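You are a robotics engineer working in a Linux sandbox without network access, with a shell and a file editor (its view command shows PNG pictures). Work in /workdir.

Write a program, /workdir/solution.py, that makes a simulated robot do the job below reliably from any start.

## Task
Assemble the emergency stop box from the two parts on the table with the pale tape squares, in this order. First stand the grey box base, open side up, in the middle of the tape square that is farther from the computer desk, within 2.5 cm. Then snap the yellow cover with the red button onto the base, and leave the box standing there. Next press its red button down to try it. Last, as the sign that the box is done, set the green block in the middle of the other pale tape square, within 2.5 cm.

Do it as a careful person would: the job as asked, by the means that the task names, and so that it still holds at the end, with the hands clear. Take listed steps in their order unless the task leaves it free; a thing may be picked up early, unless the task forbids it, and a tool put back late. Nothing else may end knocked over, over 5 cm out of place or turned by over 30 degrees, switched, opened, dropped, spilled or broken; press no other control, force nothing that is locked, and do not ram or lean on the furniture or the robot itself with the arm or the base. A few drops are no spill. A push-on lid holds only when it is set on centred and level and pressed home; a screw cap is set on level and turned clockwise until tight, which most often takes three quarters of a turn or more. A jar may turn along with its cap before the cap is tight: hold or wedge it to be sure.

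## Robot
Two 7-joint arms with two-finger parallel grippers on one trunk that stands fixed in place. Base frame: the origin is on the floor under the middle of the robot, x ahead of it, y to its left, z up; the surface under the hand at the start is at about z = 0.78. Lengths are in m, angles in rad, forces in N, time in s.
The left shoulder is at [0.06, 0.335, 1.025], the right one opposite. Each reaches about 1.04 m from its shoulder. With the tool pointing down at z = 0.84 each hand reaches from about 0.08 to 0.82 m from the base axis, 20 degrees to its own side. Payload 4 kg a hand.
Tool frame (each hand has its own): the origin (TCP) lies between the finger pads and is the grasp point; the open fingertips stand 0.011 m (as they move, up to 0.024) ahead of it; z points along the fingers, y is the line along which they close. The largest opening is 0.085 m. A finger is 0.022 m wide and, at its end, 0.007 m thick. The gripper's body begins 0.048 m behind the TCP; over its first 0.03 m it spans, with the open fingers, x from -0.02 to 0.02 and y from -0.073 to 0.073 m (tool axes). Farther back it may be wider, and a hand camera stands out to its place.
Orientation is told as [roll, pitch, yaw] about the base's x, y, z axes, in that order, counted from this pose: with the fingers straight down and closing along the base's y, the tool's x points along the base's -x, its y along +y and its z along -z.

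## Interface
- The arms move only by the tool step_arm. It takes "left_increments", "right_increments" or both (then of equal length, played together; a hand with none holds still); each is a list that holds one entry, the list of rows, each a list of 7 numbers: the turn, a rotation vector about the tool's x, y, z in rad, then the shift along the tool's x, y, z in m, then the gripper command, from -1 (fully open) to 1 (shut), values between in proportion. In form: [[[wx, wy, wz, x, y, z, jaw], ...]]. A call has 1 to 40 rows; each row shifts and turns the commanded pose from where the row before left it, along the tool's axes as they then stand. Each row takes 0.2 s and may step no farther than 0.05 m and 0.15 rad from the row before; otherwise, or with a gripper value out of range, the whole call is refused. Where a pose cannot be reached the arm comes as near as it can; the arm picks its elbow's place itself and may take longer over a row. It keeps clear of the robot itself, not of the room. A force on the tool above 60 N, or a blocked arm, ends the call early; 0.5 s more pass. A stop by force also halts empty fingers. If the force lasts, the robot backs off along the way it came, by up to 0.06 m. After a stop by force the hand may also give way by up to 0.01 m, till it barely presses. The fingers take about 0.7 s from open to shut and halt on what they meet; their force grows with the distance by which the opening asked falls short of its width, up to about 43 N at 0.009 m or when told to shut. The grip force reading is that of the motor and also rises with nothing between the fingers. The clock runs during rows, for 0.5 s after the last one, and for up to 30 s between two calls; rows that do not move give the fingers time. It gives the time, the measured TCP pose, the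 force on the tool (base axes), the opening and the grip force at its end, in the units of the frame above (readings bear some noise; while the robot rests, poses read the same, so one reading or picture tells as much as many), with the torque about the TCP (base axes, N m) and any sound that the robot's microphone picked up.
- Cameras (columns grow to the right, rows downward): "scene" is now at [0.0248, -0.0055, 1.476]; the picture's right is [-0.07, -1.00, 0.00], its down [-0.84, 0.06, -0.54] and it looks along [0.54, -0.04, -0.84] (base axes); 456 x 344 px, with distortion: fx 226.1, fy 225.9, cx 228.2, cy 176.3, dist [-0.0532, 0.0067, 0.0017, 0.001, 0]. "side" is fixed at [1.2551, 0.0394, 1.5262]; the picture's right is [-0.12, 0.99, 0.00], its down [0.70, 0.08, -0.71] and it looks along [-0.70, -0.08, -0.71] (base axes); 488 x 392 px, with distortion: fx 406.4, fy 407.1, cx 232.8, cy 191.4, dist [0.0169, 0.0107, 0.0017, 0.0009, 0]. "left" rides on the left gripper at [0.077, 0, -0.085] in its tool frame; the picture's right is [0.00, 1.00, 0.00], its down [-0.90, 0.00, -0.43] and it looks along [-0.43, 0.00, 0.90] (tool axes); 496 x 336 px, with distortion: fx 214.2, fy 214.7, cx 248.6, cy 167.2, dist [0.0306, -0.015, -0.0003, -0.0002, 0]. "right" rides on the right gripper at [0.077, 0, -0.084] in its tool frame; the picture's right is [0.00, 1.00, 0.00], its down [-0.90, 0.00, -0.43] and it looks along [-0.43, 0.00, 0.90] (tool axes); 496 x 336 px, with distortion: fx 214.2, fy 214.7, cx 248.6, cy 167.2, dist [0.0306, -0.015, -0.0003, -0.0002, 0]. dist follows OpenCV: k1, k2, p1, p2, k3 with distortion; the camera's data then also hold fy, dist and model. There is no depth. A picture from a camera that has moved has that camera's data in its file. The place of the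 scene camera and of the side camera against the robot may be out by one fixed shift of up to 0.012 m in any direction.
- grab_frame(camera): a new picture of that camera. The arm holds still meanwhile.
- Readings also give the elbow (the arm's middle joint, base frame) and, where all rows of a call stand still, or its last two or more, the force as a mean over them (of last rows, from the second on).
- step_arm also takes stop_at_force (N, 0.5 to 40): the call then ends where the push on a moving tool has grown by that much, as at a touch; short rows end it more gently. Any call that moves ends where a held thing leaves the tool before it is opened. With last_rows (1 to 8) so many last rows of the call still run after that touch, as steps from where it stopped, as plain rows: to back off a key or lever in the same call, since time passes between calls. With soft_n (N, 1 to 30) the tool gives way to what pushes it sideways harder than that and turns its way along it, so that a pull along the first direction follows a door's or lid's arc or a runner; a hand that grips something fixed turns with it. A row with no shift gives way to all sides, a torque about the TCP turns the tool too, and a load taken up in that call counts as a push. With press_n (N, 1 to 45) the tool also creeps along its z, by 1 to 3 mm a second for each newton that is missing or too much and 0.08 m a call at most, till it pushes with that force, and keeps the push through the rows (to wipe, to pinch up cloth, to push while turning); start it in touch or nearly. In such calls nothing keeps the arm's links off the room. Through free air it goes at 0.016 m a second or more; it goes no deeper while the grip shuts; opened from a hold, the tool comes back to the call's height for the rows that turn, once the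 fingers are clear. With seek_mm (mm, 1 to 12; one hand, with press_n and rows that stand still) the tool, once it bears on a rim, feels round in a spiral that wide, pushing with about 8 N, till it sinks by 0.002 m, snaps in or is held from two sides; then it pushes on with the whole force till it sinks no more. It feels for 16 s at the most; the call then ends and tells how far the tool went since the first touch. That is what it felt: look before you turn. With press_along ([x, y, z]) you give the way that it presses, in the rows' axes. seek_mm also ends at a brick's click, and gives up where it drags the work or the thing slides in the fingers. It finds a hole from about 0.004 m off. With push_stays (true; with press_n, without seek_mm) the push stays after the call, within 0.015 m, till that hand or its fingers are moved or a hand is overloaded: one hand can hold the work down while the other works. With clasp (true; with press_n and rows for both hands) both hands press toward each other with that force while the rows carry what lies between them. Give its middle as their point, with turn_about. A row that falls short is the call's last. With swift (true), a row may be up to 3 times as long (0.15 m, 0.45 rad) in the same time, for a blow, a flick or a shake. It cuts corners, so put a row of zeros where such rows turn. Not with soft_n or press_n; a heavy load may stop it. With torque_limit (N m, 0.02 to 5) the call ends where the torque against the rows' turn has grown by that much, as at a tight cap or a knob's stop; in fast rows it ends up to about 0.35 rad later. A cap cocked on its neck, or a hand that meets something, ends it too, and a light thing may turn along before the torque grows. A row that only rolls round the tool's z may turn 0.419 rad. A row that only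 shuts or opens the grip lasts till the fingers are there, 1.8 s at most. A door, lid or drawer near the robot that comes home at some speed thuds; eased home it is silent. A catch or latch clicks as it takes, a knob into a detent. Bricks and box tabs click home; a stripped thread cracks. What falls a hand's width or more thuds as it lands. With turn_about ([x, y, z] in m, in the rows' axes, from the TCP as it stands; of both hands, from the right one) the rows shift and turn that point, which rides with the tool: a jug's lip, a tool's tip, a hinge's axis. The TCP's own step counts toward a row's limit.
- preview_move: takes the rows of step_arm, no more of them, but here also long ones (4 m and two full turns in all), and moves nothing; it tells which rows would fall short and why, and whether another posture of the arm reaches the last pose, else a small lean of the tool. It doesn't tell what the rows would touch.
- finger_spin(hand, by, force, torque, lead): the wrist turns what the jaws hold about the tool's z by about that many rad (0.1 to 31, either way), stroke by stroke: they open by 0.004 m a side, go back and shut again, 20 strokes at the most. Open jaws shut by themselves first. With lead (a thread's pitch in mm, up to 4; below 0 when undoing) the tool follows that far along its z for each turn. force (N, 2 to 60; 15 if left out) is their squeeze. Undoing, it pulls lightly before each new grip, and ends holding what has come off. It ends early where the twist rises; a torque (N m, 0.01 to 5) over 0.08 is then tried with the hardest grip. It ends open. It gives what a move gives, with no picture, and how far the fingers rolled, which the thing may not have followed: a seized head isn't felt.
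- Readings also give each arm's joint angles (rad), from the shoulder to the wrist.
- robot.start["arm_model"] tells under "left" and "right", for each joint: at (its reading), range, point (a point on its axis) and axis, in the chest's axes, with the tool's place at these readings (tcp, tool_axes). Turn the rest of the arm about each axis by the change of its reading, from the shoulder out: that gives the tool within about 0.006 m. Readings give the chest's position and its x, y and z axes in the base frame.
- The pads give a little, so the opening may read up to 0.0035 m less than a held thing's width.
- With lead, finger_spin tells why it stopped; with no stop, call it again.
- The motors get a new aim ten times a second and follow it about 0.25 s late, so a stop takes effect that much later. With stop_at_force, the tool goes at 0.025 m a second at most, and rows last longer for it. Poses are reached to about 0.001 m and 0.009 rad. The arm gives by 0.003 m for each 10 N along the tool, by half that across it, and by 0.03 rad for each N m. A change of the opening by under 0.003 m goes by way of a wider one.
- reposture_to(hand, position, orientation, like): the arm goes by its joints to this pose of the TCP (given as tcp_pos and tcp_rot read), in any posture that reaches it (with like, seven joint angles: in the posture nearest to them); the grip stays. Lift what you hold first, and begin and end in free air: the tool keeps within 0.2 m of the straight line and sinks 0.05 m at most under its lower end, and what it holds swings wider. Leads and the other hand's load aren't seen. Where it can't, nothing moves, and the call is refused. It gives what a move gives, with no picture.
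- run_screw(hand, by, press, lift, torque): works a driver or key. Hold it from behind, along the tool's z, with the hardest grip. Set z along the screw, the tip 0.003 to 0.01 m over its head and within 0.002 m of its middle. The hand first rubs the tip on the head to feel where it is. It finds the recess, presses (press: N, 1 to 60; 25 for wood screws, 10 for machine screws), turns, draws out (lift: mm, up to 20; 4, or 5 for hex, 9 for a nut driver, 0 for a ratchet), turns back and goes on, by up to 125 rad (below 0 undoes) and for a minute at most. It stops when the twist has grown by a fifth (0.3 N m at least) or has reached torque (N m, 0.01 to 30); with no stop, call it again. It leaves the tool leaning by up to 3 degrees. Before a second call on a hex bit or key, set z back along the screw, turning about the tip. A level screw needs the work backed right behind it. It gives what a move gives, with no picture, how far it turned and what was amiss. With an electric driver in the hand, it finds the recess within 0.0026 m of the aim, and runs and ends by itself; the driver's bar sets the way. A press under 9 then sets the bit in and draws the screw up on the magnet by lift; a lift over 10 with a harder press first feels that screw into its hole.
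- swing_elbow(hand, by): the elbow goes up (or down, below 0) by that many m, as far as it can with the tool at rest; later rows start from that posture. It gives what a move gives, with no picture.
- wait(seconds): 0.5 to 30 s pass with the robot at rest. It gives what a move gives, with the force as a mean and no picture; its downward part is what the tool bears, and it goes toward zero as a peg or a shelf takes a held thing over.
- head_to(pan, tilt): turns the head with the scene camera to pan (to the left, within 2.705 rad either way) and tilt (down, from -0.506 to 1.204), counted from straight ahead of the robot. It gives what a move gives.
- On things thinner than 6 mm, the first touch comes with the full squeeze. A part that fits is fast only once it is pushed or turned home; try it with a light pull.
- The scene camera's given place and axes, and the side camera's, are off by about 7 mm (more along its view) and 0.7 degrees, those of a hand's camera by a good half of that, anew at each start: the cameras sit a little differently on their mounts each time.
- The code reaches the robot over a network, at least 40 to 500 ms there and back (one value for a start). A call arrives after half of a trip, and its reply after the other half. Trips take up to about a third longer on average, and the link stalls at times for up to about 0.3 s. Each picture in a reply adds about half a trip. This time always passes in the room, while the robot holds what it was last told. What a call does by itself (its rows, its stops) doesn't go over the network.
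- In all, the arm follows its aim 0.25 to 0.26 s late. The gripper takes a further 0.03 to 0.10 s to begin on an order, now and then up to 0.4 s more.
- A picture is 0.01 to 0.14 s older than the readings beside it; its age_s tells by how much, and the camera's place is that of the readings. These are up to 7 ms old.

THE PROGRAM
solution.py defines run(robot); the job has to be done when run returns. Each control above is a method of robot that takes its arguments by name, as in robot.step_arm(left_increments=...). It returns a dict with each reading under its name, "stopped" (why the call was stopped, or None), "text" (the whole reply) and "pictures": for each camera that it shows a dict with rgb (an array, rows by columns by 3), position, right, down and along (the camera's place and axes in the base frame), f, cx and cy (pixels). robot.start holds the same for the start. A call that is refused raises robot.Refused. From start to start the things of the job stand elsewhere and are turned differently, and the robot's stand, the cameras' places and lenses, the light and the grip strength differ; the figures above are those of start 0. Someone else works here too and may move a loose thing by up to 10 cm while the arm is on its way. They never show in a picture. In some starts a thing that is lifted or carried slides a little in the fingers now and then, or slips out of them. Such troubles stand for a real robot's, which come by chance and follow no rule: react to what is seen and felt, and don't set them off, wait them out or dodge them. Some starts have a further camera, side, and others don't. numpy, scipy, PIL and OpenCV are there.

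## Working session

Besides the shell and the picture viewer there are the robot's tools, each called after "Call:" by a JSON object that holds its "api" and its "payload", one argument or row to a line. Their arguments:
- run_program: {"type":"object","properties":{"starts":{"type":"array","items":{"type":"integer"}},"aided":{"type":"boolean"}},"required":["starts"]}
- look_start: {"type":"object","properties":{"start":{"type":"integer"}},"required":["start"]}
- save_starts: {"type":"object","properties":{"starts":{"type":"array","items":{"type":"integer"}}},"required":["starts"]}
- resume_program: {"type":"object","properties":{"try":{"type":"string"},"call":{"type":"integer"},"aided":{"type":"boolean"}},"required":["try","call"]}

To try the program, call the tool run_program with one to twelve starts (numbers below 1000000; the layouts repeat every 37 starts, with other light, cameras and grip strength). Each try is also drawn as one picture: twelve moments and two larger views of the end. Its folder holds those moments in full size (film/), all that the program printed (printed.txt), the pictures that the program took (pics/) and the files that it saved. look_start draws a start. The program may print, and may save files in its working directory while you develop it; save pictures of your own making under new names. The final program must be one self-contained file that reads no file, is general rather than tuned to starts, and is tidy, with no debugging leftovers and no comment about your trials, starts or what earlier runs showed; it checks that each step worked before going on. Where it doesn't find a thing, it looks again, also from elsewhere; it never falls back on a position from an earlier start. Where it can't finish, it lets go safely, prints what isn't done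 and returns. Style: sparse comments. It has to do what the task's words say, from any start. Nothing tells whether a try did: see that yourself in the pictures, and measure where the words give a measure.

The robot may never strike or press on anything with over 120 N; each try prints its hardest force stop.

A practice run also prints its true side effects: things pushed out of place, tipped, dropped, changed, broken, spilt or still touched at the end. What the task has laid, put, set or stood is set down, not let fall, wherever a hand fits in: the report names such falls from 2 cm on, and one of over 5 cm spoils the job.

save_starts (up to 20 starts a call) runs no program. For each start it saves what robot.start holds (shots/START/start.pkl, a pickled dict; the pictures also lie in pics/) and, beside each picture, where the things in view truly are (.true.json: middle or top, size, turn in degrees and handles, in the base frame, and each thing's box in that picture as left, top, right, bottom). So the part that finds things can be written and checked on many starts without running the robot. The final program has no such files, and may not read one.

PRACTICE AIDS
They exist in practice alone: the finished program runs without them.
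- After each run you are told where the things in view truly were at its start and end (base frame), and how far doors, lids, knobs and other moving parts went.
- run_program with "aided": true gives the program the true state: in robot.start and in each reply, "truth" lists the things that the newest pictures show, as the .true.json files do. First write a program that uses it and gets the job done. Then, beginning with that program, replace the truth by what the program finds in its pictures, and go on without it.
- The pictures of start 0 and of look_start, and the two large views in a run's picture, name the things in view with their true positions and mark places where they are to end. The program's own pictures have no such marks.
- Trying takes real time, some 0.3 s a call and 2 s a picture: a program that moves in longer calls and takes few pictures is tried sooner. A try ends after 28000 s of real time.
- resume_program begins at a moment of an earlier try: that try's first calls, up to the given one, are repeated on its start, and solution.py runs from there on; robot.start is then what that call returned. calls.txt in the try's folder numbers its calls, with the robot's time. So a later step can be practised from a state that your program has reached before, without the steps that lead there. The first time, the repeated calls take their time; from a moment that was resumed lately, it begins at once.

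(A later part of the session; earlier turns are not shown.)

View /workdir/runs/027_start397/film.png

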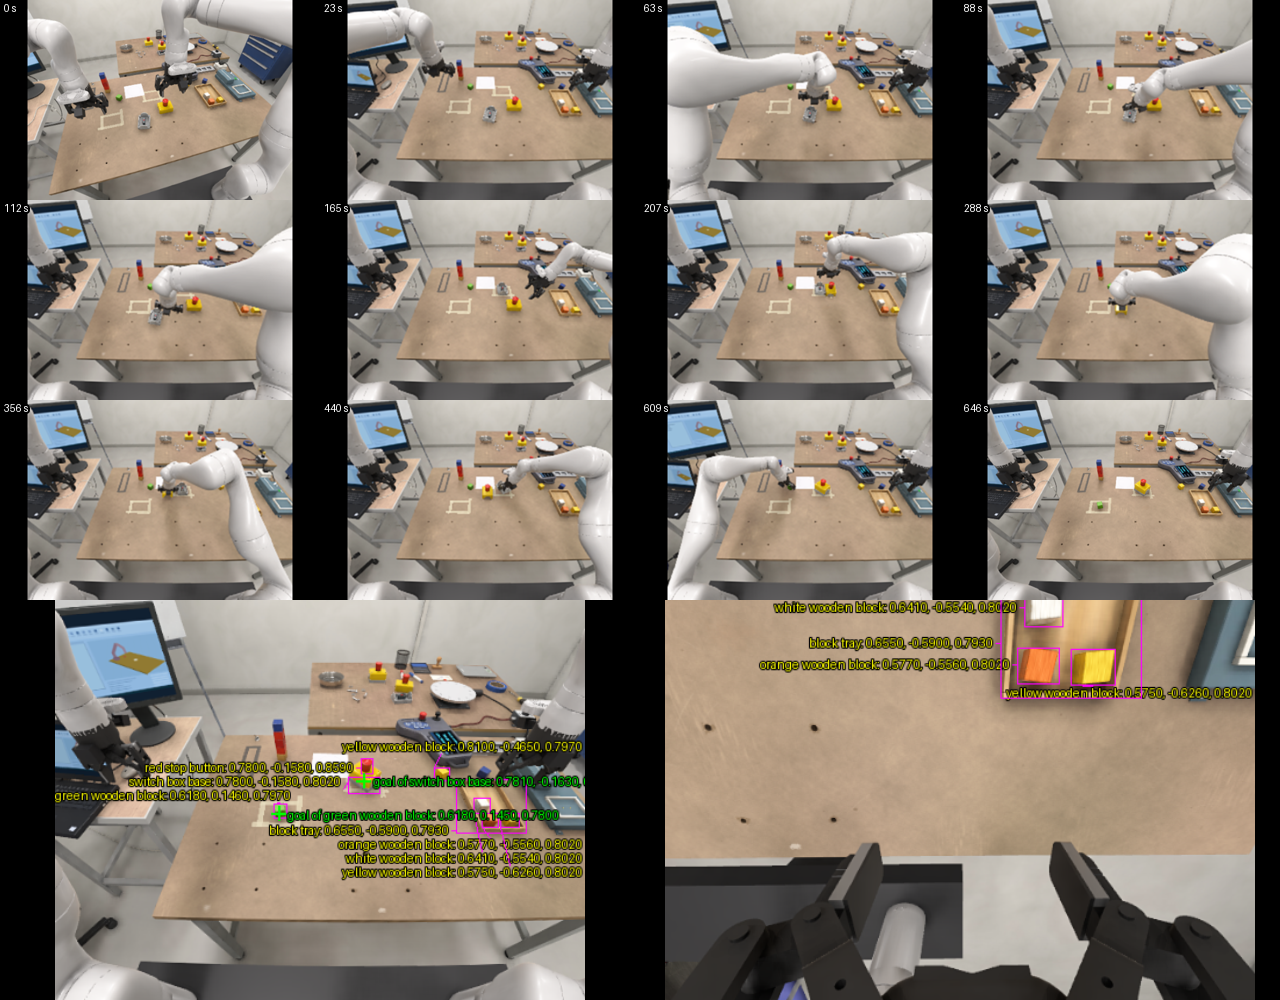

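Call:
{"api": "run_program", "payload": {
  "starts": [402,403,404,405,406,407,408,409,410,411,412,413]
}}

```text
start 402: the program ran to its end; ended at 300 s after 209 calls; force stops 0; side effects: none; picture: runs/028_start402/film.png
truly, at the start (base frame, m): switch box base middle [0.581, 0.218, 0.802], turned -95.0 degrees; near tape square top [0.831, -0.113, 0.78], turned 0.0 degrees; red stop button middle [0.67, -0.17, 0.845], slid to 0.0 (shut 0.0, open 0.004); green wooden block middle [0.706, 0.14, 0.797], turned -160.0 degrees; far tape square top [0.668, 0.195, 0.78], turned 0.0 degrees; contact actuator middle [0.581, 0.218, 0.808], slid to -0.0 (shut 0.0, open 0.004); switch box cover middle [0.67, -0.17, 0.803], turned 0.0 degrees
truly, at the end (base frame, m): switch box base middle [0.831, -0.111, 0.802], turned -90.0 degrees; near tape square top [0.831, -0.113, 0.78], turned 0.0 degrees; red stop button middle [0.831, -0.111, 0.859], slid to 0.0044 (shut 0.0, open 0.004); green wooden block middle [0.668, 0.196, 0.797], turned 135.0 degrees; far tape square top [0.668, 0.195, 0.78], turned 0.0 degrees; orange wooden block middle [0.627, -0.506, 0.802], turned -7.0 degrees; yellow wooden block middle [0.625, -0.576, 0.802], turned 4.0 degrees; white wooden block middle [0.691, -0.504, 0.802], turned 5.0 degrees; block tray middle [0.705, -0.54, 0.793], turned 0.0 degrees
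truly, parts that move: red stop button slides from 0 (shut) to 4 (open) mm: 0 at the start, 0 to 4.5 on the way, 4.4 at the end; contact actuator slides from 0 (shut) to 4 (open) mm: -0 at the start, -0 to 3.5 on the way, 3.4 at the end; pendant enabling bar slides from 0 (shut) to 2 (open) mm: -0 at the start, -0 to -0 on the way, -0 at the end
The job is done.

start 403: the program ran to its end; ended at 277 s after 204 calls; force stops 0; side effects: none; picture: runs/028_start403/film.png
truly, at the start (base frame, m): switch box base middle [0.771, 0.184, 0.802], turned 44.0 degrees; near tape square top [0.831, -0.113, 0.78], turned 0.0 degrees; red stop button middle [0.67, -0.17, 0.845], slid to 0.0 (shut 0.0, open 0.004); green wooden block middle [0.973, 0.226, 0.797], turned -22.0 degrees; far tape square top [0.668, 0.195, 0.78], turned 0.0 degrees; switch box cover middle [0.67, -0.17, 0.803], turned 0.0 degrees
truly, at the end (base frame, m): switch box base middle [0.832, -0.108, 0.802], turned 75.0 degrees; near tape square top [0.831, -0.113, 0.78], turned 0.0 degrees; red stop button middle [0.832, -0.108, 0.859], slid to 0.0045 (shut 0.0, open 0.004); green wooden block middle [0.666, 0.198, 0.797], turned 0.0 degrees; far tape square top [0.668, 0.195, 0.78], turned 0.0 degrees; orange wooden block middle [0.627, -0.506, 0.802], turned -7.0 degrees; yellow wooden block middle [0.625, -0.576, 0.802], turned 4.0 degrees; white wooden block middle [0.691, -0.504, 0.802], turned 5.0 degrees; block tray middle [0.705, -0.54, 0.793], turned 0.0 degrees
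truly, parts that move: red stop button slides from 0 (shut) to 4 (open) mm: 0 at the start, 0 to 4.5 on the way, 4.5 at the end; contact actuator slides from 0 (shut) to 4 (open) mm: -0 at the start, -0 to 3.5 on the way, 3.4 at the end
The job is done.

start 404: the program ran to its end; ended at 253 s after 205 calls; force stops 0; side effects: none; picture: runs/028_start404/film.png
truly, at the start (base frame, m): switch box base middle [0.631, 0.217, 0.802], turned 136.0 degrees; near tape square top [0.781, -0.163, 0.78], turned 0.0 degrees; red stop button middle [0.62, -0.22, 0.845], slid to 0.0 (shut 0.0, open 0.004); green wooden block middle [0.73, 0.097, 0.797], turned -122.0 degrees; far tape square top [0.618, 0.145, 0.78], turned 0.0 degrees; contact actuator middle [0.631, 0.217, 0.808], slid to -0.0 (shut 0.0, open 0.004); switch box cover middle [0.62, -0.22, 0.803], turned 0.0 degrees; orange wooden block middle [0.577, -0.556, 0.802], turned -7.0 degrees; white wooden block middle [0.641, -0.554, 0.802], turned 5.0 degrees
truly, at the end (base frame, m): switch box base middle [0.779, -0.159, 0.802], turned 90.0 degrees; near tape square top [0.781, -0.163, 0.78], turned 0.0 degrees; red stop button middle [0.779, -0.159, 0.859], slid to 0.0045 (shut 0.0, open 0.004); green wooden block middle [0.62, 0.148, 0.797], turned -75.0 degrees; far tape square top [0.618, 0.145, 0.78], turned 0.0 degrees; orange wooden block middle [0.577, -0.556, 0.802], turned -7.0 degrees; white wooden block middle [0.641, -0.554, 0.802], turned 5.0 degrees; yellow wooden block middle [0.575, -0.626, 0.802], turned 4.0 degrees; block tray middle [0.655, -0.59, 0.793], turned 0.0 degrees; yellow wooden block middle [0.81, -0.465, 0.797], turned 22.0 degrees
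truly, parts that move: red stop button slides from 0 (shut) to 4 (open) mm: 0 at the start, 0 to 4.5 on the way, 4.5 at the end; contact actuator slides from 0 (shut) to 4 (open) mm: -0 at the start, -0 to 3.5 on the way, 3.4 at the end; pendant enabling bar slides from 0 (shut) to 2 (open) mm: -0 at the start, -0 to -0 on the way, -0 at the end
Trying again: the fingers met something on their way to the base
The job is done.

start 405: the program ran to its end; ended at 324 s after 203 calls; force stops 0; side effects: none; picture: runs/028_start405/film.png
truly, at the start (base frame, m): switch box base middle [0.774, 0.148, 0.802], turned -163.0 degrees; near tape square top [0.881, -0.113, 0.78], turned 0.0 degrees; red stop button middle [0.72, -0.17, 0.845], slid to 0.0 (shut 0.0, open 0.004); green wooden block middle [0.865, 0.16, 0.797], turned 133.0 degrees; far tape square top [0.718, 0.195, 0.78], turned 0.0 degrees; switch box cover middle [0.72, -0.17, 0.803], turned 0.0 degrees
truly, at the end (base frame, m): switch box base middle [0.877, -0.112, 0.802], turned -105.0 degrees; near tape square top [0.881, -0.113, 0.78], turned 0.0 degrees; red stop button middle [0.877, -0.112, 0.859], slid to 0.0044 (shut 0.0, open 0.004); green wooden block middle [0.719, 0.195, 0.797], turned -165.0 degrees; far tape square top [0.718, 0.195, 0.78], turned 0.0 degrees; orange wooden block middle [0.677, -0.506, 0.802], turned -7.0 degrees; yellow wooden block middle [0.675, -0.576, 0.802], turned 4.0 degrees; white wooden block middle [0.741, -0.504, 0.802], turned 5.0 degrees; block tray middle [0.755, -0.54, 0.793], turned 0.0 degrees
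truly, parts that move: red stop button slides from 0 (shut) to 4 (open) mm: 0 at the start, 0 to 4.5 on the way, 4.4 at the end; contact actuator slides from 0 (shut) to 4 (open) mm: -0 at the start, -0 to 3.5 on the way, 3.4 at the end; pendant enabling bar slides from 0 (shut) to 2 (open) mm: -0 at the start, -0 to -0 on the way, -0 at the end
The job is done.

start 406: the program ran to its end; ended at 357 s after 271 calls; force stops 0; side effects: none; picture: runs/028_start406/film.png
truly, at the start (base frame, m): switch box base middle [0.718, 0.04, 0.802], turned -128.0 degrees; near tape square top [0.831, -0.163, 0.78], turned 0.0 degrees; red stop button middle [0.67, -0.22, 0.845], slid to 0.0 (shut 0.0, open 0.004); green wooden block middle [0.926, 0.066, 0.797], turned 15.0 degrees; far tape square top [0.668, 0.145, 0.78], turned 0.0 degrees; switch box cover middle [0.67, -0.22, 0.803], turned 0.0 degrees; contact actuator middle [0.718, 0.04, 0.808], slid to -0.0 (shut 0.0, open 0.004)
truly, at the end (base frame, m): switch box base middle [0.831, -0.162, 0.802], turned -90.0 degrees; near tape square top [0.831, -0.163, 0.78], turned 0.0 degrees; red stop button middle [0.831, -0.162, 0.859], slid to 0.0044 (shut 0.0, open 0.004); green wooden block middle [0.666, 0.147, 0.797], turned 0.0 degrees; far tape square top [0.668, 0.145, 0.78], turned 0.0 degrees; orange wooden block middle [0.627, -0.556, 0.802], turned -7.0 degrees; yellow wooden block middle [0.625, -0.626, 0.802], turned 4.0 degrees; white wooden block middle [0.691, -0.554, 0.802], turned 5.0 degrees; block tray middle [0.705, -0.59, 0.793], turned 0.0 degrees
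truly, parts that move: red stop button slides from 0 (shut) to 4 (open) mm: 0 at the start, 0 to 4.5 on the way, 4.4 at the end; contact actuator slides from 0 (shut) to 4 (open) mm: -0 at the start, -0 to 3.5 on the way, 3.4 at the end; pendant enabling bar slides from 0 (shut) to 2 (open) mm: -0 at the start, -0 to -0 on the way, -0 at the end; pendant store key slides from 0 (shut) to 2 (open) mm: -0 at the start, -0 to -0 on the way, -0 at the end
Trying again: the base is not held as it should be
Trying again: the base is not held as it should be
The job is done.

start 407: the program ran to its end; ended at 315 s after 235 calls; force stops 0; side effects: none; picture: runs/028_start407/film.png
truly, at the start (base frame, m): switch box base middle [0.518, -0.04, 0.802], turned -148.0 degrees; near tape square top [0.731, -0.213, 0.78], turned 0.0 degrees; red stop button middle [0.57, -0.27, 0.845], slid to 0.0 (shut 0.0, open 0.004); green wooden block middle [0.899, 0.188, 0.797], turned -136.0 degrees; far tape square top [0.568, 0.095, 0.78], turned 0.0 degrees; contact actuator middle [0.518, -0.04, 0.808], slid to -0.0 (shut 0.0, open 0.004); switch box cover middle [0.57, -0.27, 0.803], turned 0.0 degrees
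truly, at the end (base frame, m): switch box base middle [0.73, -0.211, 0.802], turned -112.0 degrees; near tape square top [0.731, -0.213, 0.78], turned 0.0 degrees; red stop button middle [0.73, -0.211, 0.859], slid to 0.0045 (shut 0.0, open 0.004); green wooden block middle [0.57, 0.096, 0.797], turned 169.0 degrees; far tape square top [0.568, 0.095, 0.78], turned 0.0 degrees; orange wooden block middle [0.527, -0.606, 0.802], turned -7.0 degrees; white wooden block middle [0.591, -0.604, 0.802], turned 5.0 degrees; yellow wooden block middle [0.525, -0.676, 0.802], turned 4.0 degrees; block tray middle [0.605, -0.64, 0.793], turned 0.0 degrees; yellow wooden block middle [0.76, -0.515, 0.797], turned 22.0 degrees; switch box cover middle [0.73, -0.211, 0.822], turned 68.0 degrees
truly, parts that move: red stop button slides from 0 (shut) to 4 (open) mm: 0 at the start, 0 to 4.5 on the way, 4.5 at the end; contact actuator slides from 0 (shut) to 4 (open) mm: -0 at the start, -0 to 3.5 on the way, 3.4 at the end; pendant enabling bar slides from 0 (shut) to 2 (open) mm: -0 at the start, -0 to -0 on the way, -0 at the end; pendant store key slides from 0 (shut) to 2 (open) mm: -0 at the start, -0 to -0 on the way, -0 at the end; pendant speed key slides from 0 (shut) to 2 (open) mm: -0 at the start, -0 to -0 on the way, -0 at the end
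Trying again: the cover has slid down to the table
The job is done.

start 408: the program ran to its end; ended at 267 s after 217 calls; force stops 0; side effects: none; picture: runs/028_start408/film.png
truly, at the start (base frame, m): switch box base middle [0.626, -0.081, 0.802], turned 74.0 degrees; near tape square top [0.731, -0.213, 0.78], turned 0.0 degrees; red stop button middle [0.57, -0.27, 0.845], slid to 0.0 (shut 0.0, open 0.004); green wooden block middle [0.884, 0.136, 0.797], turned -9.0 degrees; far tape square top [0.568, 0.095, 0.78], turned 0.0 degrees; switch box cover middle [0.57, -0.27, 0.803], turned 0.0 degrees; contact actuator middle [0.626, -0.081, 0.808], slid to -0.0 (shut 0.0, open 0.004); orange wooden block middle [0.527, -0.606, 0.802], turned -7.0 degrees; white wooden block middle [0.591, -0.604, 0.802], turned 5.0 degrees
truly, at the end (base frame, m): switch box base middle [0.731, -0.209, 0.802], turned 68.0 degrees; near tape square top [0.731, -0.213, 0.78], turned 0.0 degrees; red stop button middle [0.731, -0.209, 0.859], slid to 0.0044 (shut 0.0, open 0.004); green wooden block middle [0.57, 0.095, 0.797], turned -60.0 degrees; far tape square top [0.568, 0.095, 0.78], turned 0.0 degrees; orange wooden block middle [0.527, -0.606, 0.802], turned -7.0 degrees; white wooden block middle [0.591, -0.604, 0.802], turned 5.0 degrees; yellow wooden block middle [0.525, -0.676, 0.802], turned 4.0 degrees; block tray middle [0.605, -0.64, 0.793], turned 0.0 degrees; yellow wooden block middle [0.76, -0.515, 0.797], turned 22.0 degrees; switch box cover middle [0.731, -0.209, 0.822], turned 68.0 degrees
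truly, parts that move: red stop button slides from 0 (shut) to 4 (open) mm: 0 at the start, 0 to 4.5 on the way, 4.4 at the end; contact actuator slides from 0 (shut) to 4 (open) mm: -0 at the start, -0 to -0 on the way, -0 at the end; pendant enabling bar slides from 0 (shut) to 2 (open) mm: -0 at the start, -0 to -0 on the way, -0 at the end; pendant store key slides from 0 (shut) to 2 (open) mm: -0 at the start, -0 to -0 on the way, -0 at the end; pendant speed key slides from 0 (shut) to 2 (open) mm: -0 at the start, -0 to -0 on the way, -0 at the end
The job is done.

start 409: the program ran to its end; ended at 313 s after 206 calls; force stops 0; side effects: none; picture: runs/028_start409/film.png
truly, at the start (base frame, m): switch box base middle [0.606, 0.092, 0.802], turned 40.0 degrees; near tape square top [0.831, -0.113, 0.78], turned 0.0 degrees; red stop button middle [0.67, -0.17, 0.845], slid to 0.0 (shut 0.0, open 0.004); green wooden block middle [0.83, 0.214, 0.797], turned 140.0 degrees; far tape square top [0.668, 0.195, 0.78], turned 0.0 degrees; switch box cover middle [0.67, -0.17, 0.803], turned 0.0 degrees
truly, at the end (base frame, m): switch box base middle [0.828, -0.111, 0.802], turned 76.0 degrees; near tape square top [0.831, -0.113, 0.78], turned 0.0 degrees; red stop button middle [0.828, -0.111, 0.859], slid to 0.0045 (shut 0.0, open 0.004); green wooden block middle [0.668, 0.198, 0.797], turned 135.0 degrees; far tape square top [0.668, 0.195, 0.78], turned 0.0 degrees; orange wooden block middle [0.627, -0.506, 0.802], turned -7.0 degrees; yellow wooden block middle [0.625, -0.576, 0.802], turned 4.0 degrees; white wooden block middle [0.691, -0.504, 0.802], turned 5.0 degrees; block tray middle [0.705, -0.54,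 0.793], turned 0.0 degrees
truly, parts that move: red stop button slides from 0 (shut) to 4 (open) mm: 0 at the start, 0 to 4.5 on the way, 4.5 at the end; contact actuator slides from 0 (shut) to 4 (open) mm: -0 at the start, -0 to 3.5 on the way, 3.4 at the end
Trying again: the base is not between the fingers
The job is done.

start 410: the program ran to its end; ended at 303 s after 232 calls; force stops 0; side effects: none; picture: runs/028_start410/film.png
truly, at the start (base frame, m): switch box base middle [0.802, 0.268, 0.802], turned 13.0 degrees; near tape square top [0.831, -0.113, 0.78], turned 0.0 degrees; red stop button middle [0.67, -0.17, 0.845], slid to 0.0 (shut 0.0, open 0.004); green wooden block middle [0.958, 0.238, 0.797], turned -60.0 degrees; far tape square top [0.668, 0.195, 0.78], turned 0.0 degrees; switch box cover middle [0.67, -0.17, 0.803], turned 0.0 degrees; orange wooden block middle [0.627, -0.506, 0.802], turned -7.0 degrees; contact actuator middle [0.802, 0.268, 0.808], slid to -0.0 (shut 0.0, open 0.004); white wooden block middle [0.691, -0.504, 0.802], turned 5.0 degrees
truly, at the end (base frame, m): switch box base middle [0.83, -0.111, 0.802], turned -45.0 degrees; near tape square top [0.831, -0.113, 0.78], turned 0.0 degrees; red stop button middle [0.83, -0.111, 0.859], slid to 0.0044 (shut 0.0, open 0.004); green wooden block middle [0.668, 0.197, 0.797], turned -90.0 degrees; far tape square top [0.668, 0.195, 0.78], turned 0.0 degrees; orange wooden block middle [0.627, -0.506, 0.802], turned -7.0 degrees; yellow wooden block middle [0.625, -0.576, 0.802], turned 4.0 degrees; white wooden block middle [0.691, -0.504, 0.802], turned 5.0 degrees; block tray middle [0.705, -0.54, 0.793], turned 0.0 degrees
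truly, parts that move: red stop button slides from 0 (shut) to 4 (open) mm: 0 at the start, 0 to 4.5 on the way, 4.4 at the end; contact actuator slides from 0 (shut) to 4 (open) mm: -0 at the start, -0 to 3.5 on the way, 3.4 at the end; pendant store key slides from 0 (shut) to 2 (open) mm: -0 at the start, -0 to -0 on the way, -0 at the end; pendant speed key slides from 0 (shut) to 2 (open) mm: -0 at the start, -0 to -0 on the way, -0 at the end
Trying again: the fingers met something on their way to the base
The job is done.

start 411: the program ran to its end; ended at 308 s after 196 calls; force stops 0; side effects: none; picture: runs/028_start411/film.png
truly, at the start (base frame, m): switch box base middle [0.558, 0.293, 0.802], turned -97.0 degrees; near tape square top [0.781, -0.063, 0.78], turned 0.0 degrees; red stop button middle [0.62, -0.12, 0.845], slid to 0.0 (shut 0.0, open 0.004); green wooden block middle [0.753, 0.193, 0.797], turned 21.0 degrees; far tape square top [0.618, 0.245, 0.78], turned 0.0 degrees; switch box cover middle [0.62, -0.12, 0.803], turned 0.0 degrees; contact actuator middle [0.558, 0.293, 0.808], slid to -0.0 (shut 0.0, open 0.004); orange wooden block middle [0.577, -0.456, 0.802], turned -7.0 degrees; white wooden block middle [0.641, -0.454, 0.802], turned 5.0 degrees; yellow wooden block middle [0.81, -0.365, 0.797], turned 22.0 degrees; block tray middle [0.655, -0.49, 0.793], turned 0.0 degrees; yellow wooden block middle [0.575, -0.526, 0.802], turned 4.0 degrees
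truly, at the end (base frame, m): switch box base middle [0.779, -0.059, 0.802], turned -90.0 degrees; near tape square top [0.781, -0.063, 0.78], turned 0.0 degrees; red stop button middle [0.779, -0.059, 0.859], slid to 0.0045 (shut 0.0, open 0.004); green wooden block middle [0.618, 0.246, 0.797], turned 30.0 degrees; far tape square top [0.618, 0.245, 0.78], turned 0.0 degrees; orange wooden block middle [0.577, -0.456, 0.802], turned -7.0 degrees; yellow wooden block middle [0.575, -0.526, 0.802], turned 4.0 degrees; white wooden block middle [0.641, -0.454, 0.802], turned 5.0 degrees; block tray middle [0.655, -0.49, 0.793], turned 0.0 degrees; yellow wooden block middle [0.81, -0.365, 0.797], turned 22.0 degrees; blue wooden block middle [0.815, -0.535, 0.797], turned 40.0 degrees
truly, parts that move: red stop button slides from 0 (shut) to 4 (open) mm: 0 at the start, 0 to 4.5 on the way, 4.5 at the end; contact actuator slides from 0 (shut) to 4 (open) mm: -0 at the start, -0 to 3.5 on the way, 3.4 at the end; pendant enabling bar slides from 0 (shut) to 2 (open) mm: -0 at the start, -0 to -0 on the way, -0 at the end; pendant speed key slides from 0 (shut) to 2 (open) mm: -0 at the start, -0 to -0 on the way, -0 at the end
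The job is done.

start 412: the program ran to its end; ended at 249 s after 197 calls; force stops 0; side effects: none; picture: runs/028_start412/film.png
truly, at the start (base frame, m): switch box base middle [0.695, 0.053, 0.802], turned -162.0 degrees; near tape square top [0.831, -0.113, 0.78], turned 0.0 degrees; red stop button middle [0.67, -0.17, 0.845], slid to 0.0 (shut 0.0, open 0.004); green wooden block middle [0.875, 0.271, 0.797], turned -26.0 degrees; far tape square top [0.668, 0.195, 0.78], turned 0.0 degrees; switch box cover middle [0.67, -0.17, 0.803], turned 0.0 degrees
truly, at the end (base frame, m): switch box base middle [0.83, -0.106, 0.802], turned -105.0 degrees; near tape square top [0.831, -0.113, 0.78], turned 0.0 degrees; red stop button middle [0.83, -0.106, 0.859], slid to 0.0045 (shut 0.0, open 0.004); green wooden block middle [0.67, 0.198, 0.797], turned -45.0 degrees; far tape square top [0.668, 0.195, 0.78], turned 0.0 degrees; orange wooden block middle [0.627, -0.506, 0.802], turned -7.0 degrees; yellow wooden block middle [0.625, -0.576, 0.802], turned 4.0 degrees; white wooden block middle [0.691, -0.504, 0.802], turned 5.0 degrees; block tray middle [0.705, -0.54, 0.793], turned 0.0 degrees
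truly, parts that move: red stop button slides from 0 (shut) to 4 (open) mm: 0 at the start, 0 to 4.5 on the way, 4.5 at the end; contact actuator slides from 0 (shut) to 4 (open) mm: -0 at the start, -0 to 3.5 on the way, 3.4 at the end; pendant enabling bar slides from 0 (shut) to 2 (open) mm: -0 at the start, -0 to -0 on the way, -0 at the end; pendant speed key slides from 0 (shut) to 2 (open) mm: -0 at the start, -0 to -0 on the way, -0 at the end; pendant home key slides from 0 (shut) to 2 (open) mm: -0 at the start, -0 to -0 on the way, -0 at the end; pendant reset key slides from 0 (shut) to 2 (open) mm: -0 at the start, -0 to -0 on the way, -0 at the end
The job is done.

start 413: the program ran to its end; ended at 283 s after 203 calls; force stops 0; side effects: none; picture: runs/028_start413/film.png
truly, at the start (base frame, m): switch box base middle [0.722, 0.126, 0.802], turned -141.0 degrees; near tape square top [0.831, -0.113, 0.78], turned 0.0 degrees; red stop button middle [0.67, -0.17, 0.845], slid to 0.0 (shut 0.0, open 0.004); green wooden block middle [0.768, 0.015, 0.797], turned -128.0 degrees; far tape square top [0.668, 0.195, 0.78], turned 0.0 degrees; switch box cover middle [0.67, -0.17, 0.803], turned 0.0 degrees
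truly, at the end (base frame, m): switch box base middle [0.83, -0.111, 0.802], turned -104.0 degrees; near tape square top [0.831, -0.113, 0.78], turned 0.0 degrees; red stop button middle [0.83, -0.111, 0.859], slid to 0.0045 (shut 0.0, open 0.004); green wooden block middle [0.671, 0.197, 0.797], turned -135.0 degrees; far tape square top [0.668, 0.195, 0.78], turned 0.0 degrees; orange wooden block middle [0.627, -0.506, 0.802], turned -7.0 degrees; yellow wooden block middle [0.625, -0.576, 0.802], turned 4.0 degrees; white wooden block middle [0.691, -0.504, 0.802], turned 5.0 degrees; block tray middle [0.705, -0.54, 0.793], turned 0.0 degrees
truly, parts that move: red stop button slides from 0 (shut) to 4 (open) mm: 0 at the start, 0 to 4.5 on the way, 4.5 at the end; contact actuator slides from 0 (shut) to 4 (open) mm: -0 at the start, -0 to 3.5 on the way, 3.4 at the end
The job is done.
```

```bash
cd /workdir; ls runs/028_start408 runs/028_start408/film; ls runs/028_start408/pics | tail -30; cat runs/028_start408/printed.txt; tail -60 runs/028_start408/calls.txt | cut -c1-220
```

```text
runs/028_start408:
calls.txt
film
film.png
pics
printed.txt
solution.py

runs/028_start408/film:
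00_0s.png
01_14s.png
02_33s.png
03_54s.png
04_72s.png
05_91s.png
06_115s.png
07_137s.png
08_162s.png
09_190s.png
10_234s.png
11_267s.png
148_left.json
148_left.png
152_left.json
152_left.png
157_left.json
157_left.png
160_left.json
160_left.png
163_left.json
163_left.png
178_left.json
178_left.png
185_right.json
185_right.png
198_right.json
198_right.png
205_left.json
205_left.png
210_left.json
210_left.png
214_left.json
214_left.png
221_left.json
221_left.png
229_left.json
229_left.png
239_left.json
239_left.png
246_right.json
246_right.png
The job is done.
158 194.7 s wait
159 194.7 s grab_frame
160 195.2 s preview_move
161 196.9 s step_arm
162 198.5 s step_arm
163 199.4 s step_arm
164 200.2 s step_arm
165 206.4 s step_arm
166 208.0 s step_arm
167 209.6 s step_arm
168 209.7 s preview_move
169 211.4 s step_arm
170 212.5 s wait
171 212.5 s grab_frame
172 213.1 s preview_move
173 215.6 s step_arm
174 215.7 s preview_move
175 218.2 s step_arm
176 219.3 s wait
177 219.4 s grab_frame
178 221.7 s step_arm
179 221.8 s preview_move
180 224.0 s step_arm
181 225.1 s wait
182 225.1 s grab_frame
183 225.8 s preview_move
184 226.8 s step_arm
185 227.9 s wait
186 227.9 s grab_frame
187 229.0 s step_arm
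188 234.3 s step_arm
189 235.1 s step_arm
190 235.9 s step_arm
191 237.0 s wait
192 237.0 s grab_frame
193 238.4 s step_arm
194 239.8 s step_arm
195 240.1 s preview_move
196 240.9 s step_arm
197 240.9 s preview_move
198 245.1 s step_arm
199 246.2 s wait
200 246.2 s grab_frame
201 247.3 s step_arm
202 250.0 s step_arm
203 251.1 s wait
204 252.1 s step_arm
205 253.1 s step_arm
206 254.4 s step_arm
207 255.6 s step_arm
208 256.7 s wait
209 256.8 s grab_frame
210 257.1 s preview_move
211 260.2 s step_arm
212 260.3 s preview_move
213 263.5 s step_arm
214 264.5 s wait
215 264.6 s grab_frame
216 265.1 s preview_move
217 267.4 s step_arm
```

View /workdir/runs/028_start408/film.png

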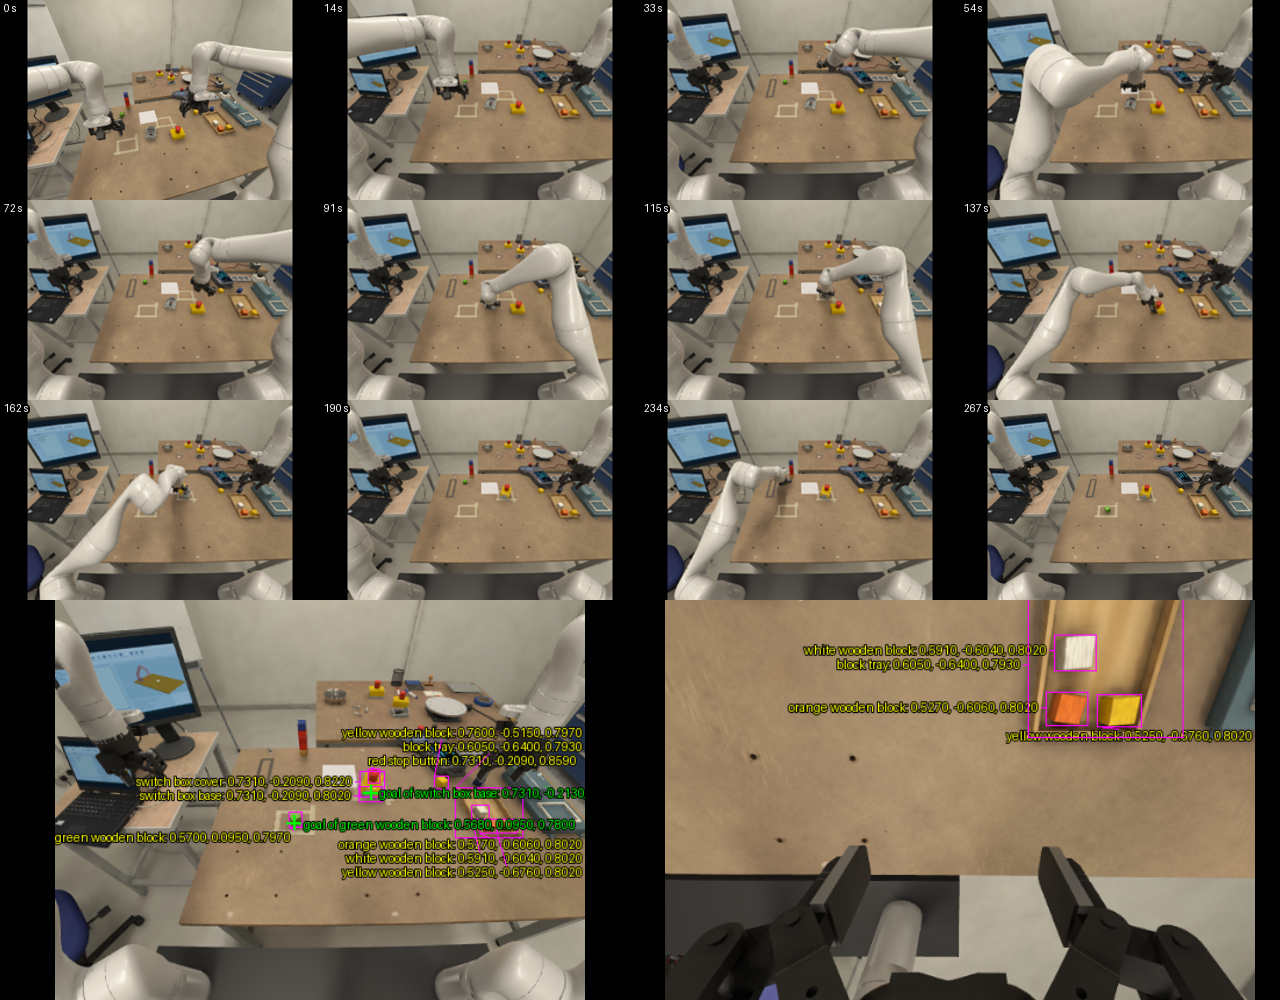

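```bash
cd /workdir; grep -rn -i "stale\|actuator" --include=*.py --include=*.md --include=*.txt --include=*.sh . 2>/dev/null | grep -v "^./shots" | cut -c1-200 | head -20; ls dev; grep -n "^def \|^class \|    def " solution.py
```

```text
./src/a_vision.py:311:def shows_actuator(views, pose):
./src/a_vision.py:312:    """The small red actuator in its middle tells the base from other grey things."""
./src/a_vision.py:331:    fits = [fit for fit in fits if shape is not BASE or shows_actuator(views, fit[0])]
./src_v4/a_vision.py:302:def shows_actuator(views, pose):
./src_v4/a_vision.py:303:    """The small red actuator in its middle tells the base from other grey things."""
./src_v4/a_vision.py:322:    fits = [fit for fit in fits if shape is not BASE or shows_actuator(views, fit[0])]
./solution.py:311:def shows_actuator(views, pose):
./solution.py:312:    """The small red actuator in its middle tells the base from other grey things."""
./solution.py:331:    fits = [fit for fit in fits if shape is not BASE or shows_actuator(views, fit[0])]
./dev/prog.py:311:def shows_actuator(views, pose):
./dev/prog.py:312:    """The small red actuator in its middle tells the base from other grey things."""
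./dev/prog.py:331:    fits = [fit for fit in fits if shape is not BASE or shows_actuator(views, fit[0])]
./dev/prog_old.py:292:def shows_actuator(views, pose):
./dev/prog_old.py:293:    """The small red actuator in its middle tells the base from other grey things."""
./dev/prog_old.py:312:    fits = [fit for fit in fits if shape is not BASE or shows_actuator(views, fit[0])]
./dev/summ.py:10:        if n in('contact actuator','red stop button'):continue
./runs/016_start8/solution.py:292:def shows_actuator(views, pose):
./runs/016_start8/solution.py:293:    """The small red actuator in its middle tells the base from other grey things."""
./runs/016_start8/solution.py:312:    fits = [fit for fit in fits if shape is not BASE or shows_actuator(views, fit[0])]
./runs/022_start224/solution.py:302:def shows_actuator(views, pose):
build.sh
col.py
fault.py
faults_tab.py
fl.sh
geo.npy
geo.py
layouts.json
layouts2.json
lib0.py
log.py
m1.png
m2.png
m3.png
mkf.py
mont.py
o0.txt
o1.txt
off.py
paper.py
prog.py
prog_old.py
rs.py
sheet.py
summ.py
t1.py
t2.py
t3.py
t4.py
t5.py
th2.py
theld.py
thold.py
tp.py
tp2.py
tp3.py
tp4.py
tpaper.py
ts.py
ts2.py
ts3.py
tv.py
tw.py
tw2.py
tw3.py
24:def frame(position=(0, 0, 0), rotation=np.eye(3)):
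30:def twist(v):
34:def on_table(x, y, yaw):
38:def apply(pose, points):
42:def yaw_of(pose):
46:def grounded(pose):
50:def wrap(angle, period=2 * np.pi):
54:def heading(angle):
58:def apart(a, b):
62:def is_perched(pose):
66:def alike(a, b, distance, angle):
71:def climb(score, x, steps, levels):
90:def cuboid(a, b, low, high, bevel=0.0):
95:def circle(radius, z):
100:def arch(y):
105:def screw_holes(z):
110:class Shape:
118:    def middle(self):
122:def cover_shape(name, z):
139:def hand_spheres(opening):
152:def grow(mask, pixels):
156:def is_wood(tint):
160:class View:
163:    def __init__(self, picture, hand):
185:    def pose(self):
188:    def gripper_zone(self):
197:    def tint_against_wood(self, zone):
207:    def weight(self, colour):
215:    def project(self, points, pose=None):
226:    def sample(self, image, points, outside=0):
230:    def draw(self, shape, pose, margin=0):
244:    def covered_by(self, things):
253:    def support(self, shape, pose):
258:    def overlap(self, shape, pose):
271:def table_grid(step, z=0.0):
276:def peaks(score, size, count, least):
285:def by_camera(views):
290:def match(views, shape, pose):
296:def fit_outline(views, shape, xy):
302:    def score(x):
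311:def shows_actuator(views, pose):
318:def find(views, shape, near=None, within=0.2):
336:def fit_perched(view, shape, pose):
342:    def placed(x):
352:def find_marks(view, shape, poses):
381:def fit_marks(view, shape, pose, pivot, spans):
392:        def errors(v):
405:def fit_standing(view, shape, pose):
411:def fit_held(view, shape, grip):
413:    def placed(x):
416:    def score(x):
430:def fit_mount(mount, pose, sightings):
434:    def errors(v):
443:def tape_map(views, step):
459:def fit_squares(views):
466:    def outlines(x):
470:    def score(x, benefit=0.7):
496:def find_squares(views):
505:def distance_map(cells, least):
510:def map_table(views, known):
525:def read_map(distances, points):
529:def find_screens(picture):
556:class Mishap(Exception):
560:def tool_poses(stances):
567:def stance_of(tool):
573:def raised(stance, by):
577:def hovering(stance):
584:def between(start, end, step, turn=0.11):
590:def swept(spheres, stances):
596:def footprint(shape, pose):
603:class Grip:
612:    def by_sides(self):
615:    def stance(self, pose):
619:def grips(shape):
620:    def grip(turn, lean, back, height, widths, opening, cost, side=0.0):
647:class Link:
650:    def __init__(self, robot):
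653:    def call(self, control, **arguments):
658:    def picture(self, camera):
663:class Hand:
667:    def __init__(self, link, name):
679:    def read(self, what):
683:    def tool(self):
687:    def stance(self):
694:    def cramped(self):
699:    def opening(self):
703:    def load_pose(self):
707:    def clearance(self):
711:    def spheres(self):
715:    def strain(self, stances, limit=0.724):
731:    def play(self, rows, touch=None):
738:    def rows_to(self, stance, step):
747:    def move(self, stance, step=0.04, touch=None):
757:    def travel(self, stance):
763:    def is_at(self, stance, distance, angle):
766:    def settle(self, stance):
772:    def confirm(self, stance, distance, angle):
778:    def reposture(self):
784:    def set_jaw(self, opening):
790:    def lift(self, height):
795:    def lower(self):
800:    def draw_back(self):
807:    def ease_off(self):
814:    def look(self):
818:class Table:
821:    def __init__(self, hands):
825:    def gap(self, spheres, without=()):
834:    def is_free(self, shape, pose, without=()):
837:    def paper_stops(self, grip, start, end):
843:    def route(self, hand, end):
867:    def effort(self, hand, grip, pose, without=()):
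877:    def best_goal(self, hand, grip, goals, without=()):
893:    def plan(self, shape, goals, onto=()):
907:    def seating_cost(self, base):
912:    def free_places(self, shape, near):
923:class Job:
927:    def __init__(self, robot):
937:    def go(self, hand, stance):
946:    def park(self, hand):
952:    def reach(self, hand, stance, opening=WIDE_OPEN):
959:    def viewpoints(self, hand, point, distance):
968:    def look_at(self, point):
977:    def find_desk(self):
990:    def survey(self):
1012:    def measure(self, view, shape):
1029:    def review(self, shape):
1033:    def notice_moves(self, view):
1039:    def calibrate(self, hand):
1061:    def refine_square(self, number, views):
1068:    def pick(self, shape, goals, onto=()):
1094:    def close_on(self, hand, grip, stance):
1108:    def inspect(self, hand):
1117:    def has_snapped(self, hand):
1120:    def release(self, hand):
1128:    def place(self, hand, goal):
1138:    def shift(self, shape, goals):
1144:    def set_aside(self, shape):
1147:    def make_way(self, shape, target):
1158:    def put_down(self, hand):
1172:    def recover(self):
1185:    def stands_in(self, shape, number, within=0.01):
1188:    def prepare(self):
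1197:    def stand_base(self):
1206:    def snap_cover(self):
1228:    def inspect_cover(self, hand, first_hold):
1234:    def sight_base(self, hand, seat, first_hold):
1249:    def push_home(self, hand, seat, first_hold):
1266:    def try_button(self):
1284:    def keep_box(self):
1288:    def set_block(self):
1298:    def bring(self, shape, square):
1303:    def withdraw(self):
1308:    def persist(self, step):
1321:def run(robot):
```

```bash
cd /workdir; sed -n 118,158p runs/028_start408/calls.txt; ls runs/028_start408/pics | grep png | tr '\n' ' '; echo; ls runs/028_start407/pics | grep png | tr '\n' ' '
```

```text
118 147.7 s grab_frame
119 148.1 s preview_move
120 149.8 s step_arm
121 150.9 s wait
122 151.0 s grab_frame
123 151.4 s preview_move
124 152.4 s step_arm
125 153.5 s wait
126 153.5 s grab_frame
127 154.2 s preview_move
128 155.3 s step_arm
129 156.4 s wait
130 156.5 s grab_frame
131 158.4 s step_arm
132 160.7 s step_arm
133 161.8 s wait
134 161.9 s grab_frame
135 163.2 s step_arm
136 164.3 s wait
137 164.3 s grab_frame
138 166.2 s step_arm
139 167.3 s wait
140 167.3 s grab_frame
141 169.4 s step_arm
142 170.2 s step_arm
143 171.0 s step_arm
144 174.0 s step_arm
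145 177.3 s step_arm
146 178.4 s wait
147 179.3 s step_arm
148 180.4 s wait
149 182.1 s step_arm
150 183.1 s step_arm
151 184.4 s step_arm
152 185.5 s wait
153 185.6 s grab_frame
154 186.2 s preview_move
155 190.4 s step_arm
156 190.4 s preview_move
157 193.6 s step_arm
158 194.7 s wait
000_left.png 000_right.png 000_scene.png 000_side.png 003_scene.png 006_scene.png 015_left.png 019_left.png 026_right.png 031_right.png 039_left.png 043_left.png 048_left.png 056_right.png 060_right.png 065_right.png 070_right.png 078_right.png 087_right.png 092_right.png 096_right.png 100_right.png 105_right.png 114_right.png 121_left.png 128_left.png 139_left.png 143_left.png 148_left.png 152_left.png 157_left.png 160_left.png 163_left.png 178_left.png 185_right.png 198_right.png 205_left.png 210_left.png 214_left.png 221_left.png 229_left.png 239_left.png 246_right.png 
000_left.png 000_right.png 000_scene.png 000_side.png 003_scene.png 006_scene.png 015_left.png 019_left.png 026_right.png 031_right.png 039_left.png 044_left.png 048_left.png 056_right.png 061_right.png 065_right.png 073_left.png 079_left.png 088_left.png 093_left.png 097_left.png 102_left.png 110_left.png 118_left.png 123_left.png 134_left.png 136_left.png 144_left.png 151_right.png 155_right.png 160_right.png 166_right.png 170_right.png 175_right.png 181_right.png 185_right.png 190_right.png 193_right.png 196_right.png 206_right.png 210_right.png 225_right.png 231_left.png 237_left.png 242_left.png 249_left.png 259_left.png 265_right.png 
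```

```bash
cd /workdir; sed -n 1183,1333p solution.py; sed -n 645,662p solution.py; sed -n 728,760p solution.py
```

```text
    # The steps. Each gives True once it is seen to be done, and is called again otherwise.

    def stands_in(self, shape, number, within=0.01):
        return apart(self.things[shape][:3, 3], self.table.squares[number]) < within

    def prepare(self):
        for hand in self.hands:
            for _ in range(3):
                if not hand.calibrated:
                    self.calibrate(hand)
        for number in (0, 1):
            self.refine_square(number, self.views)
        return True

    def stand_base(self):
        if self.stands_in(BASE, 0) and np.isfinite(self.table.seating_cost(self.things[BASE])):
            return True
        x, y, _ = self.table.squares[0]
        poses = [on_table(x, y, yaw) for yaw in np.arange(48) * np.pi / 24]
        if not self.shift(BASE, [(pose, 1.5 * self.table.seating_cost(pose)) for pose in poses]):
            self.make_way(BASE, (x, y))
        return False

    def snap_cover(self):
        if BOX in self.things:
            return True
        cover = self.things[COVER]
        leaning = is_perched(cover) or self.table.gap(footprint(COVER, cover), (COVER,)) < 0
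        if leaning and self.set_aside(COVER) or not self.stand_base():
            return False
        self.link.sounds = ""
        seats = [(self.things[BASE] @ twist([0, 0, RIM, 0, 0, turn]), 0) for turn in (0, np.pi)]
        taken = self.pick(COVER, seats, (BASE,))
        if not taken:
            self.make_way(COVER, self.table.squares[0])
            return False
        hand, seat = taken
        first_hold = hand.grip.hold
        for offset in (0, 0.0025, -0.0025):
            seat = self.sight_base(hand, seat, first_hold)
            if self.push_home(hand, seat @ frame((0, offset, 0)), first_hold):
                self.release(hand)
                return True
        raise Mishap("the cover does not snap in")

    def inspect_cover(self, hand, first_hold):
        view = self.inspect(hand)
        if not alike(hand.grip.hold, first_hold, 0.009, 0.2):
            raise Mishap("the cover has slid in the fingers")
        return view

    def sight_base(self, hand, seat, first_hold):
        """With the cover in hand beside the base, find exactly where it has to go."""
        behind = frame(-0.04 * heading(hand.grip.stance(seat)[3])) @ seat
        sides = [behind @ frame((side, 0, height - RIM)) for side in (-0.115, 0.115) for height in (CARRY, 0.045)]
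        beside, _ = self.table.best_goal(hand, hand.grip, [
            (pose, 5 * apart(pose[:3, 3], hand.stance) + 50 * (pose[2, 3] - TABLE)) for pose in sides])
        if beside is None:
            raise Mishap("no room beside the base")
        self.go(hand, hand.grip.stance(beside))
        hand.grip.refuges = ((grounded(beside), -3),)
        base, _ = self.measure(self.inspect_cover(hand, first_hold), BASE)
        if not self.stands_in(BASE, 0, 0.013):
            raise Mishap("the base has left its square")
        return on_table(*base[:2, 3], yaw_of(seat) + wrap(yaw_of(base) - yaw_of(seat), np.pi)) @ frame(RIM * UP)

    def push_home(self, hand, seat, first_hold):
        hand.move(raised(hand.stance, TABLE + 0.046 - hand.load_pose[2, 3]), 0.012)
        for stop in np.linspace(hand.stance, raised(hand.grip.stance(seat), OVER_SEAT), 5)[2:]:
            hand.move(stop, 0.015)
            self.inspect_cover(hand, first_hold)
        stance = hand.grip.stance(seat)
        hand.settle(raised(stance, OVER_SEAT))
        hand.move(raised(stance, 0.005), 0.003, touch=6)
        if hand.stance[2] < stance[2] + 0.009:
            for force in (12, 20):
                if not self.has_snapped(hand):
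                    hand.move(raised(hand.stance, -0.022), 0.0015, touch=force)
        hand.ease_off()
        if not self.has_snapped(hand):
            hand.lift(RIM + OVER_SEAT)
        return self.has_snapped(hand)

    def try_button(self):
        hand, box = self.review(BOX)
        stances = np.array([(0, 0, 0, hand.stance[3], lean) for lean in (0.3, 0.4, 0.5, 0.6, 0.7, 0.8)])
        stances[:, :3] = box[:3, 3] + BUTTON_TOP * UP - tool_poses(stances)[:, :3, :3] @ (-0.006, 0, 0.024)
        stance = stances[np.argmin(hand.strain(stances) + stances[:, 4])]
        self.go(hand, raised(stance, 0.04))
        hand.set_jaw(0)
        hand.settle(raised(stance, 0.025))
        self.link.sounds = ""
        for force in (12, 20):
            if "click" not in self.link.sounds:
                hand.move(raised(stance, -0.02), 0.0015, touch=force)
        felt_down = -0.006 < hand.stance[2] - stance[2] < 0
        hand.move(raised(stance, 0.04), 0.01)
        if "click" not in self.link.sounds and not felt_down:
            raise Mishap("the button did not go down")
        return True

    def keep_box(self):
        self.review(BOX)
        return self.stands_in(BOX, 0, 0.016) or self.bring(BOX, self.table.squares[0])

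    def set_block(self):
        if BLOCK not in self.things:
            self.lost = True
            raise Mishap("the green block is not in sight")
        view = self.look_at(np.r_[self.table.squares[1][:2], TABLE + 0.06])
        self.notice_moves(view)
        self.refine_square(1, [view])
        self.bring(BLOCK, self.table.squares[1])
        return self.stands_in(BLOCK, 1)

    def bring(self, shape, square):
        if not self.shift(shape, [(on_table(*square[:2], yaw), 0) for yaw in np.arange(24) * np.pi / 12]):
            self.make_way(shape, square)
        return False

    def withdraw(self):
        for hand in self.hands:
            self.park(hand)
        return True

    def persist(self, step):
        for _ in range(12):
            try:
                self.recover()
                if self.lost and step != self.withdraw:
                    self.survey()
                if step():
                    return True
            except (Mishap, self.link.robot.Refused) as mishap:
                print(f"Trying again: {mishap}")
        return False


def run(robot):
    job = Job(robot)
    steps = [("find the parts and the tape squares", job.prepare),
             ("stand the base in its square", job.stand_base),
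             ("snap the cover onto the base", job.snap_cover),
             ("press the red button", job.try_button),
             ("leave the box in its square", job.keep_box),
             ("set the green block in its square", job.set_block),
             ("see that the box is still in its square", job.keep_box)]
    while steps and job.persist(steps[0][1]):
        steps.pop(0)
    job.persist(job.withdraw)
    print("Not done: " + "; ".join(name for name, _ in steps) if steps else "The job is done.")


class Link:
    """The robot's controls, its newest readings and the sounds that it has heard."""

    def __init__(self, robot):
        self.robot, self.reading, self.sounds = robot, robot.start, ""

    def call(self, control, **arguments):
        self.reading = getattr(self.robot, control)(**arguments)
        self.sounds += f" {self.reading.get('heard') or ''}"
        return self.reading

    def picture(self, camera):
        self.call("wait", seconds=0.5)
        return self.robot.grab_frame(camera=camera)["pictures"][camera]


                     for stance in self.missed)
        return np.where(beyond, np.inf, (np.maximum(excess, 0) ** 2).sum(0) + 3 * missed)

    def play(self, rows, touch=None):
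        options = {"stop_at_force": touch} if touch else {}
        stopped = self.link.call("step_arm", **{f"{self.name}_increments": [rows]}, **options)["stopped"]
        if stopped and not (touch and "as much as was asked" in stopped):
            raise Mishap(stopped)
        return bool(stopped)

    def rows_to(self, stance, step):
        poses = tool_poses(between(self.stance, stance, step))
        roll = Rotation.from_matrix(poses[0, :3, :3].T @ self.tool[:3, :3]).as_rotvec()
        fading = np.maximum(1 - np.arange(len(poses)) * 0.03 / max(np.linalg.norm(roll), 0.03), 0)
        poses[:, :3, :3] = poses[:, :3, :3] @ Rotation.from_rotvec(np.outer(fading, roll)).as_matrix()
        steps = np.linalg.inv(poses[:-1]) @ poses[1:]
        turns = Rotation.from_matrix(steps[:, :3, :3]).as_rotvec()
        return np.c_[turns, steps[:, :3, 3], np.full(len(steps), self.jaw)].tolist()

    def move(self, stance, step=0.04, touch=None):
        """Go in a straight line. With touch (N), tell whether a push of that size ended the move."""
        for _ in range(5):
            rows = self.rows_to(stance, step)
            if self.play(rows[:40], touch):
                return True
            if len(rows) <= 40:
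                break
        return False

    def travel(self, stance):
        preview = self.link.robot.preview_move(**{f"{self.name}_increments": [self.rows_to(stance, 0.045)[:40]]})
        if "would fall short" not in preview["text"]:
            self.move(stance, 0.018 if self.grip else 0.04)
```

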